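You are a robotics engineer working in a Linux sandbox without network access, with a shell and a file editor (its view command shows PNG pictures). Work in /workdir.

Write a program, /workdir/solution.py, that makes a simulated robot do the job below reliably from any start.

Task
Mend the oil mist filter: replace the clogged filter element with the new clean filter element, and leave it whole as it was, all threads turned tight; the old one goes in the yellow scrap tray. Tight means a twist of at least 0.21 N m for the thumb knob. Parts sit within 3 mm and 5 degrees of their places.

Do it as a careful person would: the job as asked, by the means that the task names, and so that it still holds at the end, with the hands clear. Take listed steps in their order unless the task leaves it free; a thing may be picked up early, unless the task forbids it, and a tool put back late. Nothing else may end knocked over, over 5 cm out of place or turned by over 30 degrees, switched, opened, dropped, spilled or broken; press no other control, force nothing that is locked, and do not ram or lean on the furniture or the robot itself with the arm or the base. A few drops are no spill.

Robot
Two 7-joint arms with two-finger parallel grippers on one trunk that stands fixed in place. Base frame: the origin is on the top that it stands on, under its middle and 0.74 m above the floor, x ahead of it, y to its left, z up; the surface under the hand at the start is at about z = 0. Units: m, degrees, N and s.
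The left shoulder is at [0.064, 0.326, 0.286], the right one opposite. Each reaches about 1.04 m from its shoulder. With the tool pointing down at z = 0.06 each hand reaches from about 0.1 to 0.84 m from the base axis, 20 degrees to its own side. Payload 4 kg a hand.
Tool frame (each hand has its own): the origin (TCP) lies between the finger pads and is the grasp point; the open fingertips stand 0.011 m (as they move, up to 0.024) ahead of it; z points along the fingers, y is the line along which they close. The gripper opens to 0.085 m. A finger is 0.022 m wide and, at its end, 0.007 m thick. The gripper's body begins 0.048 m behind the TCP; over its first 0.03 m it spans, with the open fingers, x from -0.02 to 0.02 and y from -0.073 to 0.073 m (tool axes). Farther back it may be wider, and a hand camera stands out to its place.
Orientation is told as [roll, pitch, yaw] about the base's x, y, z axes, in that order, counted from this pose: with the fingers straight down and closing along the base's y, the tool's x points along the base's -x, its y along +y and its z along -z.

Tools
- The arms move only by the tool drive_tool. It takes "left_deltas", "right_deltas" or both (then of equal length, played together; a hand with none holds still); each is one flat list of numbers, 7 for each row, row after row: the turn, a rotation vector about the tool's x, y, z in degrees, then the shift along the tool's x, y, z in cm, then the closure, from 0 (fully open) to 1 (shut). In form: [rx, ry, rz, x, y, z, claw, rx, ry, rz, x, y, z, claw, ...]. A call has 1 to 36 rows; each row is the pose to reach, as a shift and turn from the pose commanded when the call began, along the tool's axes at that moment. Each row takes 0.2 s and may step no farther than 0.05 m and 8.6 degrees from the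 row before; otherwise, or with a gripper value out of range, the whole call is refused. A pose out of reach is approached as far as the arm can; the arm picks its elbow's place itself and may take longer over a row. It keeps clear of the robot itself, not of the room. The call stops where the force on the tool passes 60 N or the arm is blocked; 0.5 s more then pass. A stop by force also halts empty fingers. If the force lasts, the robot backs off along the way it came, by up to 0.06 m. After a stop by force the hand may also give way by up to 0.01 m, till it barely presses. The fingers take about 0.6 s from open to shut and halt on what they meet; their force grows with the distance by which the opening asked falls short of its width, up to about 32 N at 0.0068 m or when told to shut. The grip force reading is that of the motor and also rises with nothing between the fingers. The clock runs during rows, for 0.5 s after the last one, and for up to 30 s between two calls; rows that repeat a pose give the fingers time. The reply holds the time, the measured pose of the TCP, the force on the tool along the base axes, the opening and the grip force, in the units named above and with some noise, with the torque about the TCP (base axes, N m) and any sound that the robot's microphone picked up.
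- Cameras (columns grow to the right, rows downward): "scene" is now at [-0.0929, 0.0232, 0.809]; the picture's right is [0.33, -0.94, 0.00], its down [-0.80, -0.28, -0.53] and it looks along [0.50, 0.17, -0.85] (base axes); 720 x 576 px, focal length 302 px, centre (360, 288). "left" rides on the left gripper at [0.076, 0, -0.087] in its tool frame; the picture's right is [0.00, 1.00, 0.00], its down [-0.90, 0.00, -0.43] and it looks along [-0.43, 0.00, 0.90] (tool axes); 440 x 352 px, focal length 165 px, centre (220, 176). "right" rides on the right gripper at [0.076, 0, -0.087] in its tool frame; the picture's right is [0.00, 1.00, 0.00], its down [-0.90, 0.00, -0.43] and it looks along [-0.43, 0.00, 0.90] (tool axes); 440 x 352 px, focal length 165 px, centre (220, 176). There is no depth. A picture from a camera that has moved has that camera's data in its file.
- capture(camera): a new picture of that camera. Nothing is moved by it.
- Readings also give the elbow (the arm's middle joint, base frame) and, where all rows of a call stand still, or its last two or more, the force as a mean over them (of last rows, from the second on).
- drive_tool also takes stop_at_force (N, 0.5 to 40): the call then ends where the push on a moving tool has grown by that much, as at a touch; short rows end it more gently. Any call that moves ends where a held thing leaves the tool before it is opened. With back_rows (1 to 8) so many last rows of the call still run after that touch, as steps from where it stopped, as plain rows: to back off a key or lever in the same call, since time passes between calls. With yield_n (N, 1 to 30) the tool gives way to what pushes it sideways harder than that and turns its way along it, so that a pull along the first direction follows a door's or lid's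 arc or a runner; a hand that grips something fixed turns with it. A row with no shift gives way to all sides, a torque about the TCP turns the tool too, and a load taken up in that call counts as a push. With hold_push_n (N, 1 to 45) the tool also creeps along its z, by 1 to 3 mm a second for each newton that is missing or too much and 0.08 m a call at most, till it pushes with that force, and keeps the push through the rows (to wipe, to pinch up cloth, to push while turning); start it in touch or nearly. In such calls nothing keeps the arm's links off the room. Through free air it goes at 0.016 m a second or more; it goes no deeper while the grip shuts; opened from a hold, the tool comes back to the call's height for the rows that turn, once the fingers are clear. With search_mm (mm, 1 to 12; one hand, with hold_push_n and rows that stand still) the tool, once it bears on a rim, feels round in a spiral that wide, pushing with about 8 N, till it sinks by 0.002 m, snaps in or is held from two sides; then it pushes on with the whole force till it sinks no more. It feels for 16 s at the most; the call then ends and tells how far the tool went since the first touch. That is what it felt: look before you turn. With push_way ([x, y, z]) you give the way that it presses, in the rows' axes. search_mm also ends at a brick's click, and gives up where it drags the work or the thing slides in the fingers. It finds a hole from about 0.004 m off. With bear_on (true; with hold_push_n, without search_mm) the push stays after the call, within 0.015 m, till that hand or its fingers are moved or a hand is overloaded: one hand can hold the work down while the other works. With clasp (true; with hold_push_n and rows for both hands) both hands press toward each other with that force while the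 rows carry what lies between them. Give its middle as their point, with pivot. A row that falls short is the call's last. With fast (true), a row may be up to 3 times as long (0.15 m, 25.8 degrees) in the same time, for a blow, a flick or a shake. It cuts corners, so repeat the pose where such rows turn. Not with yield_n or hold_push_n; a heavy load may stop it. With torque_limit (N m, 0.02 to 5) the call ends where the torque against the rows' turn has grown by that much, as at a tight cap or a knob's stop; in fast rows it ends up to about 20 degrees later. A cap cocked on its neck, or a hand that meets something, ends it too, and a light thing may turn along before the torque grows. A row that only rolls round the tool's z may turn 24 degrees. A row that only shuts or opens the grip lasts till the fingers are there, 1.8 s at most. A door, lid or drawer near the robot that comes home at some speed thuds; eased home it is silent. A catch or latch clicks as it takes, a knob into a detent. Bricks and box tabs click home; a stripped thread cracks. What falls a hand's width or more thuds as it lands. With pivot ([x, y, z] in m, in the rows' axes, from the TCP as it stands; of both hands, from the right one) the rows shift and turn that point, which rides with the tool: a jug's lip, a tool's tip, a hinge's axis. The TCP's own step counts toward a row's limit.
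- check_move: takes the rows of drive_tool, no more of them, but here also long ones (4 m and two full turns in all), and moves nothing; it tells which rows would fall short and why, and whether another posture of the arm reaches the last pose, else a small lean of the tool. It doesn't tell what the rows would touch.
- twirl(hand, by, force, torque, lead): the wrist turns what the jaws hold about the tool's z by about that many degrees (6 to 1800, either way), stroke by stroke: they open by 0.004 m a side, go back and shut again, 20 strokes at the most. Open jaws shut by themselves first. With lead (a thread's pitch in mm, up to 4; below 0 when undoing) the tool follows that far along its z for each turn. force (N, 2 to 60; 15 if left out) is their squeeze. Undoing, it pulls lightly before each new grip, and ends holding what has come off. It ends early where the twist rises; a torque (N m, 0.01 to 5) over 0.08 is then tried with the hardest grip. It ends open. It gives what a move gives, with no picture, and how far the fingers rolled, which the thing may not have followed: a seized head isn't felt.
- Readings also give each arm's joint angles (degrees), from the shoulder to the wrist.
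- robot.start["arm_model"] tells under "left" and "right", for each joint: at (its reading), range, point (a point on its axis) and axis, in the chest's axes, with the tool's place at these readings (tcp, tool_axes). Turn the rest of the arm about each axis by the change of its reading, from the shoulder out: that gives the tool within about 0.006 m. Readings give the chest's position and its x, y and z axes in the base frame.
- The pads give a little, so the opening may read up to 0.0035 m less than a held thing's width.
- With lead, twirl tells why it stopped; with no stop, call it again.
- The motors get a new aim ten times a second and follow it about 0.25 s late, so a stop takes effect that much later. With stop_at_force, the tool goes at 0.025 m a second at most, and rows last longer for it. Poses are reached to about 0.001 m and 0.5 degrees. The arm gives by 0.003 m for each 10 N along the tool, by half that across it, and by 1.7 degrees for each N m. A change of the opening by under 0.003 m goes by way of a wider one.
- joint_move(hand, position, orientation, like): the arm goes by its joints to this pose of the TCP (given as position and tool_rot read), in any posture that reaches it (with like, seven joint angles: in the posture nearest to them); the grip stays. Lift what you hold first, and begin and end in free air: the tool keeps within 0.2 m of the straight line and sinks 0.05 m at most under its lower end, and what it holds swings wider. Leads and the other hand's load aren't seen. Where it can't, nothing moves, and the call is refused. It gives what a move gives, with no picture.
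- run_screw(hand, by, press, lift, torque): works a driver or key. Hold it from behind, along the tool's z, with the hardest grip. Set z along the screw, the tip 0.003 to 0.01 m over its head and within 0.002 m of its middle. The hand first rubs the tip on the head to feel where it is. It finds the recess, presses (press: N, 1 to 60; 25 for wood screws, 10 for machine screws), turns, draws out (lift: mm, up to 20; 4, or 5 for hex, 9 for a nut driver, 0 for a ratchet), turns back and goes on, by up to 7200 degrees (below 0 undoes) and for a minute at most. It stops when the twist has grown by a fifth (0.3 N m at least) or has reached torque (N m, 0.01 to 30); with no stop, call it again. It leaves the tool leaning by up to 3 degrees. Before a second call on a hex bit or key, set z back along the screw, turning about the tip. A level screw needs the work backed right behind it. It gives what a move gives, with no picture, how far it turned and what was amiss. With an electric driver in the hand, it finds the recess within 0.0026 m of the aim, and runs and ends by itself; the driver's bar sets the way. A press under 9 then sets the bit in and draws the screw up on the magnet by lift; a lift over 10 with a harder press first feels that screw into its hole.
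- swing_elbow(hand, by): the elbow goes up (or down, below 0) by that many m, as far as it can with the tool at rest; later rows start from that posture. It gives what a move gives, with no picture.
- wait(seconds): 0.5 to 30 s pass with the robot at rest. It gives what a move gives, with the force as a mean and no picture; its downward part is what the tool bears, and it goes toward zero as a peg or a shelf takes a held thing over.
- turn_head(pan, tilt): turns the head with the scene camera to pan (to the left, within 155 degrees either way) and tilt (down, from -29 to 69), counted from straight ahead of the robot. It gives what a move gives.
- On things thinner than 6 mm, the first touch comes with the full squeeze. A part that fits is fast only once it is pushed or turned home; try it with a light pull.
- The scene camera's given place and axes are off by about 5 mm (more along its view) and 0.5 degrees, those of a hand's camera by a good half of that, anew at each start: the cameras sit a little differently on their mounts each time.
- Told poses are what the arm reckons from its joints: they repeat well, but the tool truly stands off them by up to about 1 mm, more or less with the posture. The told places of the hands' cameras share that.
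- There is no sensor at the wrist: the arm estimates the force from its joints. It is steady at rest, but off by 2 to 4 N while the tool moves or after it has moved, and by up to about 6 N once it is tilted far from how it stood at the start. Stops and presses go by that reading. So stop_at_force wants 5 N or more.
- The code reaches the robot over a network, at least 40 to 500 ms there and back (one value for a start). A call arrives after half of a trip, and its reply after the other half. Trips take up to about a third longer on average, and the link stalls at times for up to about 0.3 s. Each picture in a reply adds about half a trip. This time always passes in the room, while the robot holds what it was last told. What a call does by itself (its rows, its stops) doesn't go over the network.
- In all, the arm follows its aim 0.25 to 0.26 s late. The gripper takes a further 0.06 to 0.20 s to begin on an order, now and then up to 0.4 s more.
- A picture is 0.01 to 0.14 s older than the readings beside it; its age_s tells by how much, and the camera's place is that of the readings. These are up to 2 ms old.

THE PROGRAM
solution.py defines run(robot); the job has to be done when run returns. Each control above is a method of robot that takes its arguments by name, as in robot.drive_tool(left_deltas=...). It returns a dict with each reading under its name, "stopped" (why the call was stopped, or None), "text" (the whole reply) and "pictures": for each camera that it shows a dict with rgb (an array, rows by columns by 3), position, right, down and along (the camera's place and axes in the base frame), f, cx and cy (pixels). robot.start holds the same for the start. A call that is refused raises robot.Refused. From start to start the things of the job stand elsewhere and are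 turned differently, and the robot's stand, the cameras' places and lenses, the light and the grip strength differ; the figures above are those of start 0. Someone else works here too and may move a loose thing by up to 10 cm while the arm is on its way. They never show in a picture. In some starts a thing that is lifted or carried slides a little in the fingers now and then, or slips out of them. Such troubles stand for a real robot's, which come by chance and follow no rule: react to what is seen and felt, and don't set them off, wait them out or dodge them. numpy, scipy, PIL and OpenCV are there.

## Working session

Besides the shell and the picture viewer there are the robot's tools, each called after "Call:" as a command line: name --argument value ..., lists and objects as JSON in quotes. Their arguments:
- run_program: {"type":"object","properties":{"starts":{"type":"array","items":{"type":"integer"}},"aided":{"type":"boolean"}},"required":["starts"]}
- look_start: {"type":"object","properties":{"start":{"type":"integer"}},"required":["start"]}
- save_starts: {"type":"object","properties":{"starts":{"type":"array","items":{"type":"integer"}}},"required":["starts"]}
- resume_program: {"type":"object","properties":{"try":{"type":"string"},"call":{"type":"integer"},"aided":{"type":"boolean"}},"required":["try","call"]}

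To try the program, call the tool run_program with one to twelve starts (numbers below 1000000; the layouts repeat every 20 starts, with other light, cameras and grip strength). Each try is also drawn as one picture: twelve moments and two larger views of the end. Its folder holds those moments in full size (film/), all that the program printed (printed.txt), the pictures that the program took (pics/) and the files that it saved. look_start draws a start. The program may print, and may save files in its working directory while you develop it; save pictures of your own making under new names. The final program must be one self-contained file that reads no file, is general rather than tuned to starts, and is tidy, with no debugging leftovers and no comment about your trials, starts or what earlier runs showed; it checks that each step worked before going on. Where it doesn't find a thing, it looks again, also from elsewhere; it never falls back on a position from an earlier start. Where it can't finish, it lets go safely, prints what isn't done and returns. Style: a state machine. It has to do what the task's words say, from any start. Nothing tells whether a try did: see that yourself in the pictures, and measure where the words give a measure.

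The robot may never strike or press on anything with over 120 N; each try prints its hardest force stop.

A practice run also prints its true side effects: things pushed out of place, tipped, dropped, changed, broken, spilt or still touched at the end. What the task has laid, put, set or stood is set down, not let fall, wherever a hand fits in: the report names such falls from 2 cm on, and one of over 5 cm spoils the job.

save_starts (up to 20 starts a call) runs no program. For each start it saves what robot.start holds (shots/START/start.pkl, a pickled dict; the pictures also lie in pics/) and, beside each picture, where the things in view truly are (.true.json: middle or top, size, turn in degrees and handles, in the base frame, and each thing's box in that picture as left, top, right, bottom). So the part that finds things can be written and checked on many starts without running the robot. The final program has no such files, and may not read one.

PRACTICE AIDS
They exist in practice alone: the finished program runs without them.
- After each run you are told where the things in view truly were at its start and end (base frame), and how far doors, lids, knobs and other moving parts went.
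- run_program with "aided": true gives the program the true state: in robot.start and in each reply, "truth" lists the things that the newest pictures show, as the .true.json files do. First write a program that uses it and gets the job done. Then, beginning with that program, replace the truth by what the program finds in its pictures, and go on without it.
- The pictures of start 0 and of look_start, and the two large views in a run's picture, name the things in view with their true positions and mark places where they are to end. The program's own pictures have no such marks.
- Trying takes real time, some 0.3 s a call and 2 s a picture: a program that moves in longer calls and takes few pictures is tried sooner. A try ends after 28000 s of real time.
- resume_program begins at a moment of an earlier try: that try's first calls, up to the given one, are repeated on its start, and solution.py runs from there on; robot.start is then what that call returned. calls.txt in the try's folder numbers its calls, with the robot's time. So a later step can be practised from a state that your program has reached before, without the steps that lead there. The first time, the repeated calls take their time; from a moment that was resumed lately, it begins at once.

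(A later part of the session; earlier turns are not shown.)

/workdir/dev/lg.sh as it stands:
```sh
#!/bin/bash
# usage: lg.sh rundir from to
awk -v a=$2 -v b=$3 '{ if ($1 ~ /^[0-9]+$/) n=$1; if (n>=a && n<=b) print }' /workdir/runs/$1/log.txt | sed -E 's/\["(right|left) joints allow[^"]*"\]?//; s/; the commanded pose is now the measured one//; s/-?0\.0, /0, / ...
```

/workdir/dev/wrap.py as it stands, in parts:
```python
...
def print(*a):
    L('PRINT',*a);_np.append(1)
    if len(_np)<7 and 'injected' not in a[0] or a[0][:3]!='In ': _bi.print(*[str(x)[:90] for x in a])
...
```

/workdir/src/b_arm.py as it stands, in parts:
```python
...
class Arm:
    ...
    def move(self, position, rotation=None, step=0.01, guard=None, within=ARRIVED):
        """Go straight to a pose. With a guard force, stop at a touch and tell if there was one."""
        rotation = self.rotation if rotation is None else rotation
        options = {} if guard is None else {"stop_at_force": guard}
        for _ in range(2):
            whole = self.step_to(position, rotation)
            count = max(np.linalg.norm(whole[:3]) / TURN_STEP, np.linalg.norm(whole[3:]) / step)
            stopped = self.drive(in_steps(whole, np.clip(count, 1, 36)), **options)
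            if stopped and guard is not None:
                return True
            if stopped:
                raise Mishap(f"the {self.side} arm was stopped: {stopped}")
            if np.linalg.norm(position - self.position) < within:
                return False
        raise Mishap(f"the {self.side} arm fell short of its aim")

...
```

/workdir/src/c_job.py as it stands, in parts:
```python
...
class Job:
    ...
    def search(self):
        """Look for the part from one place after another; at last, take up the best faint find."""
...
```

```bash
cd /workdir; F(){ sed -n "$2p" runs/$1/log.txt | sed -E 's/\["(right|left) joints allow[^"]*"\]?//; s/; the commanded pose is now the measured one//; s/-?0\.0, /0, /g; s/  +/ /g; s/, /,/g; s/stop_at_force/saf/; s/ \((right|left) hand\)//' | cut -c1-420; }; F 024_start94 321,337;  F 024_start94 356,366; echo; F 024_start82 233,247; F 024_start82 266,280; F 024_start82 301,309
```

```text
== MOUNT filter housing ROD [ 0.4407 -0.075 0.038 ] [0. 0. 1.] stand [0.222 0.3126 0. ] hold [ 0.0005 -0. 0.033 ] rt 606
266 R drive ([0,0,-27.97,6.73,-27.97,0.02,1.0],12) -> t 531 [0.341,0.1942,0.2395] [0.1,-0.4,-118.3] F [0.4,-1.9,0.0] Tz 0.16 w 0.0581 j3 5 
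267 R drive ([0.05,0.41,-14.16,4.78,-16.09,-0.21,1.0],6) -> t 533 [0.2223,0.3122,0.2417] [0.2,0,-103.9] F [0.5,-0.9,-1.4] Tz -0.03 w 0.0581 j3 2 
268 capture right true [0.222,0.311,0.209] [0.17,0.247] tilt 0 yaw -152.0 stand [0.221,0.312] -153.0
269 R drive ([0.2,0,0.24,-0.01,-0.04,0.6,1.0],1) -> t 534 [0.2209,0.3132,0.2363] [-0.1,0.4,-104.4] F [0.8,0.1,1.1] Tz 0.0 w 0.0581 j3 2 
270 R drive ([-0.1,-0.4,-0.26,-0.1,0.02,13.73,1.0],36) saf=5.0 -> t 542 [0.2212,0.3128,0.1114] [0.1,0,-104.1] F [-0.9,-0.5,2.9] Tz -0.09 w 0.0581 j3 4 stopped in row 35: the force on the tool changed by as much as was asked; the commanded pose now lies on the row's line,as far along as the tool got 
271 R drive ([0,0,0,0,0,0,0.11],1) -> t 543 [0.2214,0.312,0.1113] [-0.3,-0.3,-104.1] F [0.5,-1.4,0.9] Tz -0.12 w 0.0766 j3 3 
272 R drive ([0,0,0,-0.03,-0.03,-5.0,0.11],4) -> t 544 [0.2212,0.3123,0.1616] [-0.3,-0.2,-104.0] F [1.3,-0.6,1.5] Tz -0.13 w 0.0766 j3 3 
273 R drive ([0,0,0,0,0,0,0.0],1) -> t 546 [0.2213,0.3122,0.1612] [-0.3,-0.2,-104.1] F [0.4,-1.1,1.7] Tz -0.14 w 0.0851 j3 3 
== CHECK_SEAT filter housing ROD [0.222 0.3126 0.078 ] [0. 0. 1.] stand [0.222 0.3126 0. ] hold None rt 624
274 R drive ([0,0,0,-0.01,-0.02,-2.88,0.0],1) -> t 546 [0.2205,0.3121,0.1894] [-0.3,-0.2,-104.1] F [0.7,-1.1,0.9] Tz -0.1 w 0.0851 j3 3 
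275 R drive ([-0.3,0.2,0.04,0.09,0.13,-0.06,0.0],1) -> t 547 [0.2227,0.3129,0.1912] [0.1,0.1,-104.0] F [1.3,-0.2,2.1] Tz -0.07 w 0.0851 j3 3 
276 capture right true [0.222,0.312,0.078] [0.04,0.116] tilt 0 yaw -152.0 stand [0.221,0.312] -153.0
277 R drive ([0.1,-0.1,0.14,-0.05,-0.07,3.12,0.79],4) -> t 549 [0.2208,0.3121,0.159] [0.1,-0.1,-104.1] F [0.5,0.7,0.5] Tz -0.12 w 0.0175 j3 3 
278 R drive ([0.1,0.1,0.04,0.08,0.1,2.4,0.79],13) saf=5.0 -> t 552 [0.2222,0.3126,0.1455] [0.1,0,-104.1] F [-0.8,-1.5,1.4] Tz -0.18 w 0.0175 j3 3 stopped in row 10: the force on the tool changed by as much as was asked; the commanded pose now lies on the row's line,as far along as the tool got 
279 R drive ([0.1,0,0.04,0,-0.02,-1.45,0.79],2) -> t 553 [0.2221,0.3122,0.1601] [0.1,0,-104.1] F [1.7,-0.7,0.1] Tz -0.08 w 0.0175 j3 3 
== STUDY filter housing ROD [0.222 0.3126 0.078 ] [0. 0. 1.] stand [0.222 0.3126 0. ] hold None rt 629
== MOUNT filter housing ROD [0.2222 0.3115 0.0772] [0. 0. 1.] stand [0.222 0.3126 0. ] hold [0.0003 0. 0.0327] rt 650
295 R drive ([-0.17,0.22,14.74,0.19,0.03,0.01,1.0],3) -> t 578 [0.2219,0.313,0.2411] [0.1,-0.1,-104.3] F [1.5,0.4,1.9] Tz 0.03 w 0.0578 j3 2 
296 capture right true [0.223,0.314,0.209] [0.171,0.247] tilt 0 yaw -167.0 stand [0.221,0.312] -153.0
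297 R drive ([0.1,0.1,-0.16,-0.06,0.02,0.6,1.0],1) -> t 579 [0.2224,0.3117,0.2351] [0.1,-0.1,-104.2] F [1.1,-0.8,1.2] Tz 0.09 w 0.0578 j3 2 
298 R drive ([0.1,0.1,-0.06,0.02,-0.02,13.64,1.0],36) saf=5.0 -> t 585 [0.2214,0.3122,0.1423] [-0.1,0.2,-103.8] F [-1.2,0.5,1.2] Tz -0.14 w 0.0578 j3 1 stopped in row 26: the force on the tool changed by as much as was asked; the commanded pose now lies on the row's line,as far along as the tool got 
299 R drive ([0,0,0,0,0,0,1.0],2) hold_push_n=8 search_mm=3 -> t 605 [0.2199,0.3116,0.1092] [0,1.1,-104.7] F [3.1,0,8.7] Tz -0.16 w 0.0578 j3 0 ,'the right tool went since the first touch: [-0.0014,-0.0005,-0.0002]']
300 R drive ([0.01,-1.1,-0.56,-0.02,0,1.05,1.0],4) saf=5.0 -> t 606 [0.2202,0.312,0.1092] [0,0.8,-103.3] F [-0.3,-0.5,0.4] Tz -0.12 w 0.0578 j3 0 stopped in row 3: the force on the tool changed by as much as was asked; the commanded pose now lies on the row's line,as far along as the tool got 
301 R drive ([0,0,0,0,0,0,0.11],1) -> t 607 [0.2201,0.312,0.1091] [0,0.7,-103.3] F [0.3,0.7,-0.7] Tz -0.12 w 0.0759 j3 0 
302 R drive ([0,0,0,0.06,0,-5.0,0.11],4) -> t 609 [0.2201,0.3114,0.1599] [0,0.8,-103.3] F [2.1,-1.5,1.7] Tz -0.04 w 0.0759 j3 0 
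303 R drive ([0,0,0,0,0,0,0.0],1) -> t 610 [0.22,0.3114,0.1596] [0,0.8,-103.3] F [1.6,-1.2,0.6] Tz 0.0 w 0.0851 j3 0 
== CHECK_SEAT filter housing ROD [0.222 0.3126 0.078 ] [0. 0. 1.] stand [0.222 0.3126 0. ] hold None rt 691

== LIFT clean filter element ROD [0.3317 0.0277 0.028 ] [0. 0. 1.] stand [0.1952 0.1147 0. ] hold [ 0.0001 -0. 0.0255] rt 459
191 R drive ([0,0,0,0.09,0.06,-17.0,1.0],9) -> t 418 [0.3322,0.0278,0.2236] [0.2,0.2,-126.9] F [-1.8,-0.4,-2.5] Tz -0.18 w 0.0413 j3 16 
== MOUNT clean filter element ROD [0.3317 0.0277 0.028 ] [0. 0. 1.] stand [0.1952 0.1147 0. ] hold [ 0.0001 -0. 0.0255] rt 462
192 R drive ([0.23,-0.16,-19.98,-1.28,-16.17,-0.05,1.0],6) -> t 420 [0.1955,0.1152,0.2232] [-0.1,0.2,-107.0] F [0.2,-1.4,0.6] Tz -0.11 w 0.0403 j3 7 
193 capture right true [0.196,0.116,0.198] [0.17,0.227] tilt 0 yaw -92.0 stand [0.194,0.116] -62.0
194 R drive ([-0.1,-0.2,-0.08,-0.08,-0.01,0.6,1.0],1) -> t 422 [0.1955,0.1145,0.2181] [0.1,-0.2,-107.1] F [-1.7,-0.9,2.9] Tz -0.08 w 0.0403 j3 7 
195 R drive ([0.1,0.2,-0.18,0.05,-0.02,13.06,1.0],36) saf=5.0 -> t 429 [0.1939,0.1146,0.1047] [0,-0.3,-107.1] F [-2.7,-1.1,2.5] Tz -0.09 w 0.0403 j3 6 stopped in row 33: the force on the tool changed by as much as was asked; the commanded pose now lies on the row's line,as far along as the tool got 
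196 R drive ([0,0,0,0,0,0,1.0],2) hold_push_n=8 search_mm=3 -> t 447 [0.1943,0.1139,0.1047] [-0.3,0.1,-105.3] F [-7.1,1.5,9.1] Tz -0.04 w 0.0403 j3 4 ,'the right tool went since the first touch: [0.0002,-0.0009,0.0]']
197 R drive ([-0.3,-0.1,1.62,0,0.01,1.72,1.0],6) saf=5.0 -> t 448 [0.1941,0.1142,0.1047] [-0.2,-0.1,-105.8] F [-1.5,1.1,2.0] Tz -0.07 w 0.0403 j3 4 stopped in row 2: the force on the tool changed by as much as was asked; the commanded pose now lies on the row's line,as far along as the tool got 
198 R drive ([0,0,0,0,0,0,1.0],2) hold_push_n=8 search_mm=4 -> t 465 [0.1935,0.113,0.1047] [-0.2,0.6,-103.5] F [-0.7,3.1,6.7] Tz -0.2 w 0.0403 j3 2 ,'the right tool went since the first touch: [-0.0005,-0.0014,0.0001]']
199 R drive ([-0.22,-0.59,3.42,-0.02,0.01,1.72,1.0],6) saf=5.0 -> t 466 [0.1936,0.1133,0.1047] [-0.3,0.4,-103.7] F [-2.0,-0.5,1.5] Tz -0.1 w 0.0403 j3 2 stopped in row 2: the force on the tool changed by as much as was asked; the commanded pose now lies on the row's line,as far along as the tool got 
200 R drive ([0,0,0,0,0,0,1.0],2) hold_push_n=8 search_mm=5 -> t 484 [0.1933,0.1161,0.105] [0.3,-0.8,-102.1] F [-2.2,-3.9,5.3] Tz 0.04 w 0.0403 j3 1 ,'the right tool went since the first touch: [-0.0005,0.0027,0.0003]']
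201 R drive ([0.33,0.79,4.82,0.02,-0.01,1.75,1.0],6) saf=5.0 -> t 485 [0.1931,0.1159,0.1049] [0.3,-0.7,-102.4] F [-1.9,-1.6,1.8] Tz -0.07 w 0.0403 j3 1 stopped in row 2: the force on the tool changed by as much as was asked; the commanded pose now lies on the row's line,as far along as the tool got 
202 R drive ([0,0,0,-0.14,0.06,-11.86,1.0],4) saf=15 -> t 491 [0.1928,0.1163,0.2233] [0.1,-0.3,-102.9] F [-0.4,1.3,-1.1] Tz -0.02 w 0.0403 j3 0 
== SET_DOWN clean filter element ROD [0.1955 0.1154 0.1977] [ 0.0006 -0.0038 1. ] stand [0.1952 0.1147 0. ] hold [0.0001 0. 0.0255] rt 542
== LIFT clean filter element ROD [0.3329 0.0297 0.028 ] [0. 0. 1.] stand [0.1952 0.1147 0. ] hold [-0.0001 -0. 0.0263] rt 566
219 R drive ([0,0,0,-0.12,0.03,-17.0,1.0],9) -> t 521 [0.3333,0.0296,0.2251] [0.1,-0.1,-126.9] F [-2.5,-0.7,-1.5] Tz -0.17 w 0.0403 j3 7 
== MOUNT clean filter element ROD [0.3329 0.0297 0.028 ] [0. 0. 1.] stand [0.1952 0.1147 0. ] hold [-0.0001 -0. 0.0263] rt 568
220 R drive ([0.08,0.12,-19.98,-1.49,-16.15,0.05,1.0],6) -> t 523 [0.1948,0.1146,0.2234] [0,0.1,-107.3] F [-2.0,-2.5,-1.0] Tz -0.03 w 0.0403 j3 0 
221 capture right true [0.195,0.116,0.193] [0.165,0.222] tilt 0 yaw -92.0 stand [0.194,0.116] -62.0
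222 R drive ([0,-0.1,-0.46,0.08,-0.03,0.6,1.0],1) -> t 524 [0.195,0.115,0.2176] [-0.1,0.1,-106.9] F [-1.9,-0.9,1.5] Tz -0.13 w 0.0403 j3 0 
223 R drive ([-0.1,-0.1,-0.06,-0.02,0.02,12.93,1.0],36) saf=5.0 -> t 529 [0.195,0.1154,0.1551] [0,-0.2,-106.6] F [-2.8,-0.9,1.1] Tz -0.03 w 0.0403 j3 0 stopped in row 19: the force on the tool changed by as much as was asked; the commanded pose now lies on the row's line,as far along as the tool got 
224 R drive ([0,0,0,0,0,0,1.0],2) hold_push_n=8 search_mm=3 -> t 540 [0.193,0.1166,0.1068] [0.6,-1.0,-106.9] F [-0.8,-2.5,1.3] Tz -0.07 w 0.0403 j3 0 stopped in row 2: it sank and bears again,or is held from two sides ,'the right tool went since the first touch: [-0.0014,0.0015,0.0004]']
225 R drive ([0.6,1.0,-0.05,0.03,-0.02,1.85,1.0],7) saf=5.0 -> t 541 [0.1927,0.1159,0.1068] [0.4,-0.5,-106.9] F [-1.6,-2.2,0.5] Tz -0.05 w 0.0403 j3 -1 stopped in row 3: the force on the tool changed by as much as was asked; the commanded pose now lies on the row's line,as far along as the tool got 
226 R drive ([0,0,0,0,0,0,1.0],2) hold_push_n=8 search_mm=4 -> t 559 [0.1943,0.1151,0.1065] [-0.1,-0.5,-105.4] F [-6.4,0.4,8.3] Tz -0.2 w 0.0403 j3 -2 ,'the right tool went since the first touch: [0.0015,-0.0011,-0.0001]']
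227 R drive ([-0.09,0.5,1.44,0.02,0,1.82,1.0],7) saf=5.0 -> t 560 [0.1942,0.1151,0.1065] [-0.1,-0.4,-105.5] F [-2.5,0,0.9] Tz -0.12 w 0.0403 j3 -2 stopped in row 2: the force on the tool changed by as much as was asked; the commanded pose now lies on the row's line,as far along as the tool got 
228 R drive ([0,0,0,0,0,0,1.0],2) hold_push_n=8 search_mm=5 -> t 568 [0.1926,0.1161,0.1065] [0.6,-0.9,-105.4] F [-1.3,-1.6,-0.1] Tz -0.16 w 0.0403 j3 -2 stopped in row 2: it sank and bears again,or is held from two sides ,'the right tool went since the first touch: [-0.0018,0.0009,0.0003]']
229 R drive ([0.61,0.89,1.45,0.03,-0.02,1.82,1.0],7) saf=5.0 -> t 569 [0.1927,0.1158,0.1064] [0.3,-0.7,-105.6] F [-0.8,-1.0,0.4] Tz -0.12 w 0.0403 j3 -2 stopped in row 3: the force on the tool changed by as much as was asked; the commanded pose now lies on the row's line,as far along as the tool got 
230 R drive ([0,0,0,-0.14,0.06,-11.79,1.0],4) saf=15 -> t 574 [0.1919,0.1169,0.2252] [0.3,-0.6,-105.6] F [-2.1,-1.4,-2.6] Tz -0.03 w 0.0403 j3 -4 
== SET_DOWN clean filter element ROD [0.1948 0.1146 0.1971] [-0.0005 -0.0017 1. ] stand [0.1947 0.1154 0. ] hold [-0.0001 0. 0.0263] rt 625
== MOUNT clean filter element ROD [0.3322 0.0302 0.028 ] [0. 0. 1.] stand [0.1947 0.1154 0. ] hold [-0.0005 -0. 0.0262] rt 647
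248 R drive ([-0.18,-0.13,-20.26,-1.48,-16.17,0.06,1.0],6) -> t 606 [0.1955,0.1155,0.2235] [0.1,0,-107.2] F [-2.0,-0.9,1.4] Tz -0.02 w 0.0408 j3 -5 
249 capture right true [0.196,0.116,0.197] [0.169,0.225] tilt 0 yaw -93.0 stand [0.194,0.116] -62.0
250 R drive ([0.1,0,-0.36,0.02,-0.07,0.6,1.0],1) -> t 608 [0.1943,0.116,0.218] [0,0,-106.7] F [-2.7,0.2,1.0] Tz -0.14 w 0.0408 j3 -4 
251 R drive ([0,0,0.14,0,0,12.98,1.0],36) saf=5.0 -> t 615 [0.194,0.1156,0.1001] [0,0,-106.7] F [-1.1,1.0,1.4] Tz -0.07 w 0.0408 j3 -4 stopped in row 35: the force on the tool changed by as much as was asked; the commanded pose now lies on the row's line,as far along as the tool got 
252 R drive ([0,0,0,0,0,0,0.29],1) -> t 617 [0.194,0.1157,0.1001] [0,0,-106.7] F [-1.3,1.3,0.9] Tz -0.1 w 0.0595 j3 -4 
253 R drive ([0,0,0,0,0,-5.0,0.29],4) -> t 618 [0.1945,0.1162,0.1501] [0,0.1,-106.7] F [-2.2,1.2,-0.1] Tz -0.1 w 0.0595 j3 -4 
254 R drive ([0,0,0,0,0,0,0.0],1) -> t 620 [0.1944,0.1161,0.1501] [0,0,-106.7] F [-1.9,0.5,0.1] Tz -0.09 w 0.0852 j3 -4 
== CHECK_SEAT clean filter element ROD [0.1947 0.1154 0.074 ] [0. 0. 1.] stand [0.1947 0.1154 0. ] hold None rt 662
```

```bash
cd /workdir; cat > dev/t27.py <<'E'
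import glob,re,numpy as np,collections
out=collections.defaultdict(list)
for d in sorted(glob.glob('runs/0[012]*')):
    try: L=open(d+'/log.txt').read().split('\n')
    except: continue
    if int(d[5:8])<10 or 17<=int(d[5:8])<=23: continue
    st=None;z=None
    for l in L:
        if l.startswith('=='): st=l.split()[1];line=l;continue
        m=re.search(r'-> t \d+ \[([^\]]*)\]',l)
        if not m: continue
        zz=float(m.group(1).split(',')[2])
        if 'stop_at_force=5' in l and st in('SET_DOWN','CHECK_SEAT'):
            r=[float(x) for x in re.search(r'drive \(\[([^\]]*)\]',l).group(1).split(',')]
            tgt=z-np.linalg.norm(r[3:6])/100+(0.016 if st=='SET_DOWN' else 0.005)
            out[st].append((round(1000*(zz-tgt),1),d[5:],l.split()[0],' '.join(line.split()[2:4]),re.search(r'F \[[^\]]*\]',l).group(0)))
        z=zz
for k,v in out.items():
    e=np.array([x[0] for x in v]);print(k,len(v),np.percentile(e,[1,10,50,90,99]))
    for x in sorted(v):
        if x[0]>(3.5 if k=='SET_DOWN' else 1.3): print('  ',x)
E
python dev/t27.py
```

```text
SET_DOWN 538 [-4.652 -3.6    0.     1.2   12.338]
   (np.float64(3.6), '013_start20', '226', 'filter housing', 'F [0.5, 0.9, 0.6]')
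   (np.float64(3.6), '016_start72', '155', 'filter housing', 'F [-1.7, 1.0, 0.6]')
   (np.float64(3.8), '024_start81', '58', 'clean filter', 'F [-0.1, -1.7, -0.3]')
   (np.float64(3.9), '016_start49', '667', 'thumb knob', 'F [1.2, 1.4, 2.0]')
   (np.float64(4.4), '011_start4', '240', 'vent hood', 'F [1.7, 0.5, 1.0]')
   (np.float64(4.5), '010_start1', '243', 'seal disc', 'F [-0.4, -0.7, 2.4]')
   (np.float64(4.7), '010_start1', '189', 'charcoal disc', 'F [0.2, -1.1, 0.0]')
   (np.float64(4.9), '011_start4', '368', 'filter housing', 'F [1.6, 1.0, 1.1]')
   (np.float64(5.3), '014_start58', '578', 'thumb knob', 'F [-0.1, 0.6, 1.7]')
   (np.float64(5.3), '024_start82', '206', 'clean filter', 'F [-0.9, -0.4, 4.2]')
   (np.float64(5.6), '011_start12', '346', 'filter housing', 'F [2.3, -0.3, 3.0]')
   (np.float64(5.9), '013_start35', '97', 'thumb knob', 'F [-0.7, 1.7, 2.7]')
   (np.float64(6.2), '011_start4', '307', 'charcoal disc', 'F [0.4, 0.2, 2.3]')
   (np.float64(6.3), '024_start82', '234', 'clean filter', 'F [-2.5, 0.8, 2.5]')
   (np.float64(7.8), '011_start6', '43', 'clean filter', 'F [-2.3, 1.1, -1.2]')
   (np.float64(9.1), '010_start0', '214', 'clogged filter', 'F [1.0, -0.3, 0.8]')
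   (np.float64(9.5), '014_start52', '42', 'clean filter', 'F [0.3, 1.0, -0.3]')
   (np.float64(10.7), '010_start1', '258', 'clogged filter', 'F [1.8, -0.2, 2.6]')
   (np.float64(13.3), '024_start94', '156', 'charcoal disc', 'F [0.0, -1.3, 1.5]')
   (np.float64(14.7), '024_start94', '124', 'thumb knob', 'F [1.0, -2.5, 1.2]')
   (np.float64(18.2), '014_start51', '187', 'clogged filter', 'F [-1.3, -2.7, 0.8]')
   (np.float64(31.5), '013_start29', '131', 'filter housing', 'F [-0.9, -0.9, -1.2]')
   (np.float64(83.8), '010_start1', '309', 'seal disc', 'F [0.3, -0.1, 0.9]')
   (np.float64(120.8), '010_start3', '368', 'thumb knob', 'F [1.8, 0.0, 1.2]')
CHECK_SEAT 343 [-0.6 -0.2  0.1  0.6  1. ]
   (np.float64(5.5), '024_start94', '278', 'filter housing', 'F [-0.8, -1.5, 1.4]')
```

```bash
cd /workdir; cat > dev/t28.py <<'E'
import glob,re,numpy as np,collections
out=collections.defaultdict(list)
for d in sorted(glob.glob('runs/0*')):
    try: L=open(d+'/log.txt').read().split('\n')
    except: continue
    if int(d[5:8])<10 or 17<=int(d[5:8])<=23: continue
    st=None;z=None;cur=None
    for l in L:
        if l.startswith('=='):
            if cur: out[' '.join(line.split()[2:4])].append((cur,d[5:],l.split()[1]))
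            st=l.split()[1];line=l;cur=[];continue
        m=re.search(r'-> t \d+ \[([^\]]*)\]',l)
        if not m: continue
        zz=float(m.group(1).split(',')[2])
        if 'stop_at_force=5' in l and st=='MOUNT':
            r=[float(x) for x in re.search(r'drive \(\[([^\]]*)\]',l).group(1).split(',')]
            tgt=z-np.linalg.norm(r[3:6])/100+0.012
            cur.append(round(float(1000*(zz-tgt)),1))
        z=zz
for k,v in out.items():
    e=np.array([x[0][0] for x in v]);print(k,len(v),np.percentile(e,[1,10,50,90,99]))
    for x in sorted(v):
        if len(x[0])>1: print('  ',x)
E
python dev/t28.py; dev/lg.sh 024_start94 123 127 300;  dev/lg.sh 024_start94 155 157 300
```

```text
clean filter 64 [-7.5   -6.38   0.     5.55  24.875]
   ([-3.9, -3.7, -3.5, -3.6, -3.1], '010_start19', 'CHECK_SEAT')
   ([-0.5, -7.6], '010_start1', 'CHECK_SEAT')
   ([5.2, 5.2, 5.2, 5.4], '024_start82', 'SET_DOWN')
   ([5.7, -0.2], '011_start16', 'CHECK_SEAT')
   ([6.7, 0.1], '013_start29', 'CHECK_SEAT')
   ([6.7, 0.6], '012_start12', 'CHECK_SEAT')
   ([7.0, -0.1], '012_start15', 'CHECK_SEAT')
   ([7.1, 0.2], '013_start21', 'CHECK_SEAT')
   ([7.3, -0.1], '024_start92', 'CHECK_SEAT')
   ([54.8, 6.5, 6.2, 6.1], '024_start82', 'SET_DOWN')
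seal disc 60 [-6.923 -2.28   0.35  43.21  43.4  ]
   ([22.7, 0.0], '024_start94', 'CHECK_SEAT')
   ([35.2, -0.7, -0.4, -0.6, -0.6], '010_start1', 'SET_DOWN')
   ([35.7, -6.8], '010_start5', 'CHECK_SEAT')
   ([35.9, -7.4], '010_start9', 'CHECK_SEAT')
   ([36.3, -6.3], '010_start15', 'CHECK_SEAT')
   ([36.6, -5.8], '010_start3', 'CHECK_SEAT')
   ([41.9, 0.2], '013_start27', 'CHECK_SEAT')
   ([42.1, -0.8], '014_start48', 'CHECK_SEAT')
   ([42.3, -0.3], '014_start51', 'CHECK_SEAT')
   ([42.4, -0.1], '011_start14', 'CHECK_SEAT')
   ([42.5, -0.2], '013_start20', 'CHECK_SEAT')
   ([42.5, 0.2], '024_start81', 'CHECK_SEAT')
   ([42.6, -0.1], '011_start16', 'CHECK_SEAT')
   ([42.6, 0.1], '012_start12', 'CHECK_SEAT')
   ([42.7, 0.3], '024_start86', 'CHECK_SEAT')
   ([42.8, 0.0], '011_start17', 'CHECK_SEAT')
   ([42.9, 0.0], '013_start29', 'CHECK_SEAT')
   ([43.0, -0.4], '024_start82', 'CHECK_SEAT')
   ([43.0, -0.1], '013_start35', 'CHECK_SEAT')
   ([43.1, -0.3], '024_start97', 'CHECK_SEAT')
   ([43.1, -0.1], '014_start43', 'CHECK_SEAT')
   ([43.2, -0.2], '014_start52', 'CHECK_SEAT')
   ([43.2, 0.1], '014_start53', 'CHECK_SEAT')
   ([43.3, 0.1], '011_start15', 'CHECK_SEAT')
   ([43.3, 0.3], '024_start92', 'CHECK_SEAT')
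   ([43.4, -0.1], '024_start89', 'CHECK_SEAT')
   ([43.4, 0.0], '013_start22', 'CHECK_SEAT')
   ([43.4, 0.1], '011_start10', 'CHECK_SEAT')
   ([43.4, 0.1], '012_start15', 'CHECK_SEAT')
filter housing 66 [ -3.075  -0.3     0.9    91.55  105.47 ]
   ([4.5, 0.0], '013_start38', 'CHECK_SEAT')
   ([5.1, 0.1], '024_start92', 'CHECK_SEAT')
   ([23.9, -8.4], '010_start2', 'CHECK_SEAT')
   ([24.1, -8.7], '010_start5', 'CHECK_SEAT')
   ([24.9, -8.9], '010_start9', 'CHECK_SEAT')
   ([25.3, -8.3], '010_start0', 'CHECK_SEAT')
   ([25.9, -7.7], '010_start19', 'CHECK_SEAT')
   ([26.0, -7.4], '010_start15', 'CHECK_SEAT')
   ([26.1, -7.5], '010_start4', 'CHECK_SEAT')
   ([26.3, -7.1], '010_start3', 'CHECK_SEAT')
   ([28.5, -0.3], '014_start50', 'CHECK_SEAT')
   ([31.6, -1.5], '024_start94', 'CHECK_SEAT')
   ([32.2, -1.2], '013_start29', 'CHECK_SEAT')
   ([32.2, 0.2], '013_start21', 'CHECK_SEAT')
   ([32.6, 0.0], '011_start10', 'CHECK_SEAT')
   ([32.9, -0.5], '014_start58', 'CHECK_SEAT')
   ([32.9, -0.4], '016_start49', 'CHECK_SEAT')
   ([33.1, 0.0], '012_start15', 'CHECK_SEAT')
   ([33.2, -0.3], '024_start98', 'CHECK_SEAT')
   ([33.3, 0.2], '014_start43', 'CHECK_SEAT')
   ([33.5, 0.1], '024_start82', 'CHECK_SEAT')
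   ([33.6, -0.1], '012_start12', 'CHECK_SEAT')
   ([71.1, 71.0, 71.0, 69.5], '011_start12', 'SET_DOWN')
   ([71.4, 70.9, 69.8, 68.9], '011_start12', 'SET_DOWN')
   ([78.1, -8.2], '010_start6', 'CHECK_SEAT')
   ([105.0, 70.4, 69.9, 68.7], '011_start12', 'SET_DOWN')
   ([105.1, 70.9, 70.7, 69.4], '011_start12', 'SET_DOWN')
   ([105.3, 70.8, 70.5, 69.5], '011_start12', 'SET_DOWN')
   ([105.3, 71.2, 72.0, 71.2], '012_start15', 'SET_DOWN')
   ([105.4, 70.8, 71.2, 71.1], '012_start15', 'SET_DOWN')
   ([105.4, 71.1, 71.1, 71.7], '012_start15', 'SET_DOWN')
   ([105.6, 71.2, 71.9, 71.8], '012_start15', 'SET_DOWN')
charcoal disc 56 [-7.7 -7.1  0.  29.2 29.4]
   ([18.9, -0.2], '012_start15', 'CHECK_SEAT')
   ([27.4, -0.2], '013_start34', 'CHECK_SEAT')
   ([28.1, -0.4], '012_start1', 'CHECK_SEAT')
   ([28.5, -0.2], '013_start24', 'CHECK_SEAT')
   ([28.6, -0.3], '011_start7', 'CHECK_SEAT')
   ([29.1, -0.4], '014_start50', 'CHECK_SEAT')
   ([29.1, -0.1], '013_start29', 'CHECK_SEAT')
   ([29.2, -0.3], '011_start8', 'CHECK_SEAT')
   ([29.2, -0.3], '014_start48', 'CHECK_SEAT')
   ([29.3, -0.1], '024_start82', 'CHECK_SEAT')
   ([29.3, 0.0], '011_start14', 'CHECK_SEAT')
   ([29.3, 0.3], '011_start10', 'CHECK_SEAT')
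   ([29.4, 0.0], '024_start94', 'CHECK_SEAT')
   ([29.4, 0.1], '024_start97', 'CHECK_SEAT')
vent hood 67 [-7.936 -6.82   0.1   19.    19.234]
   ([-5.4, -6.5], '010_start4', 'CHECK_SEAT')
   ([5.1, -8.0], '010_start9', 'CHECK_SEAT')
   ([5.5, -0.6], '011_start8', 'CHECK_SEAT')
   ([5.7, 5.4, 5.5, 5.5], '012_start15', 'SET_DOWN')
   ([5.8, -0.3], '024_start97', 'CHECK_SEAT')
   ([5.8, 5.7, 5.5, 4.8], '012_start15', 'SET_DOWN')
   ([6.3, -0.1], '011_start14', 'CHECK_SEAT')
   ([12.5, -0.5], '013_start34', 'CHECK_SEAT')
   ([12.5, -0.5], '014_start43', 'CHECK_SEAT')
   ([12.5, -0.4], '011_start13', 'CHECK_SEAT')
   ([12.5, -0.2], '012_start12', 'CHECK_SEAT')
   ([12.7, 0.0], '024_start94', 'CHECK_SEAT')
   ([12.9, -0.4], '014_start48', 'CHECK_SEAT')
   ([13.0, -0.5], '024_start92', 'CHECK_SEAT')
   ([13.2, 0.0], '024_start89', 'CHECK_SEAT')
   ([13.4, 0.0], '013_start29', 'CHECK_SEAT')
   ([13.4, 0.0], '014_start53', 'CHECK_SEAT')
   ([13.7, -0.2], '024_start86', 'CHECK_SEAT')
   ([18.9, 5.4, 5.7, 5.3], '012_start15', 'SET_DOWN')
   ([19.0, 5.6, 5.4, 5.5], '012_start15', 'SET_DOWN')
   ([19.0, 5.7, 5.3, 5.0], '012_start15', 'SET_DOWN')
   ([19.0, 5.9, 5.4, 5.4], '012_start15', 'SET_DOWN')
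   ([19.0, 5.9, 5.7, 5.6], '012_start15', 'SET_DOWN')
   ([19.1, 5.4, 5.5, 5.5], '012_start15', 'SET_DOWN')
   ([19.1, 5.8, 5.8, 5.4], '012_start15', 'SET_DOWN')
   ([19.2, 5.7, 5.9, 5.6], '012_start15', 'SET_DOWN')
   ([19.2, 6.0, 5.8, 5.8], '012_start15', 'SET_DOWN')
   ([19.3, 5.9, 6.1, 5.6], '012_start15', 'SET_DOWN')
thumb knob 57 [-8.5  -6.92 -0.5   1.94  2.2 ]
   ([0.2, -2.3], '012_start12', 'TIGHTEN')
   ([0.9, -1.9], '024_start96', 'TIGHTEN')
   ([1.3, -1.7], '024_start82', 'TIGHTEN')
   ([1.9, -1.2], '013_start24', 'TIGHTEN')
   ([1.9, -0.8], '013_start22', 'TIGHTEN')
   ([2.0, -0.9], '013_start35', 'TIGHTEN')
   ([2.0, -0.6], '011_start10', 'TIGHTEN')
   ([2.1, -0.9], '013_start20', 'TIGHTEN')
   ([2.1, -0.8], '016_start58', 'TIGHTEN')
   ([2.2, -1.2], '014_start48', 'TIGHTEN')
   ([2.2, -0.8], '024_start94', 'TIGHTEN')
123 R drive ([0,0.3,0.1,-0.01,-0.03,13.86,1.0],12) -> t 265 [0.3401,0.2014,0.0566] [0.1,0.2,-117.7] F [-0.5,-0.4,2.5] Tz -0.03 w 0.0317 j3 25 
124 R drive ([0.1,-0.2,0.1,0.02,0,4.69,1.0],19) saf=5.0 -> t 267 [0.34,0.202,0.0404] [0.2,0.1,-117.6] F [1.0,-2.5,1.2] Tz -0.13 w 0.0317 j3 24 stopped in row 9: the force on the tool changed by as much as was asked; the commanded pose now lies on the row's line,as far along as the tool got 
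125 R drive ([0,0,0,0,0,0,0.42],1) -> t 268 [0.34,0.202,0.0403] [0.2,0.1,-117.6] F [1.0,-2.2,2.2] Tz -0.16 w 0.0492 j3 24 
126 R drive ([0,0,0,0.01,0.02,-5.0,0.42],4) -> t 270 [0.3404,0.2023,0.0905] [0.2,0.2,-118.1] F [0,0.9,2.4] Tz -0.1 w 0.0492 j3 25 
127 R drive ([0,0,0,0,0,0,0.0],1) -> t 271 [0.3407,0.2023,0.0906] [0.2,0.2,-118.1] F [-1.1,1.6,3.2] Tz -0.07 w 0.0851 j3 25 
155 R drive ([0.2,0.2,0.07,0.04,-0.12,13.81,1.0],12) -> t 318 [0.3103,0.1226,0.0551] [-0.1,-0.1,-138.8] F [0.6,-0.4,0.9] Tz -0.04 w 0.0488 j3 28 
156 R drive ([-0.1,0.1,0.17,0,0.05,4.8,1.0],20) saf=5.0 -> t 320 [0.3109,0.1232,0.0364] [-0.1,0,-138.8] F [0,-1.3,1.5] Tz -0.03 w 0.0488 j3 27 stopped in row 10: the force on the tool changed by as much as was asked; the commanded pose now lies on the row's line,as far along as the tool got 
157 R drive ([0,0,0,0,0,0,0.2],1) -> t 321 [0.3108,0.1231,0.0362] [-0.1,0,-138.8] F [0.4,-2.0,1.0] Tz -0.03 w 0.068 j3 27 
```

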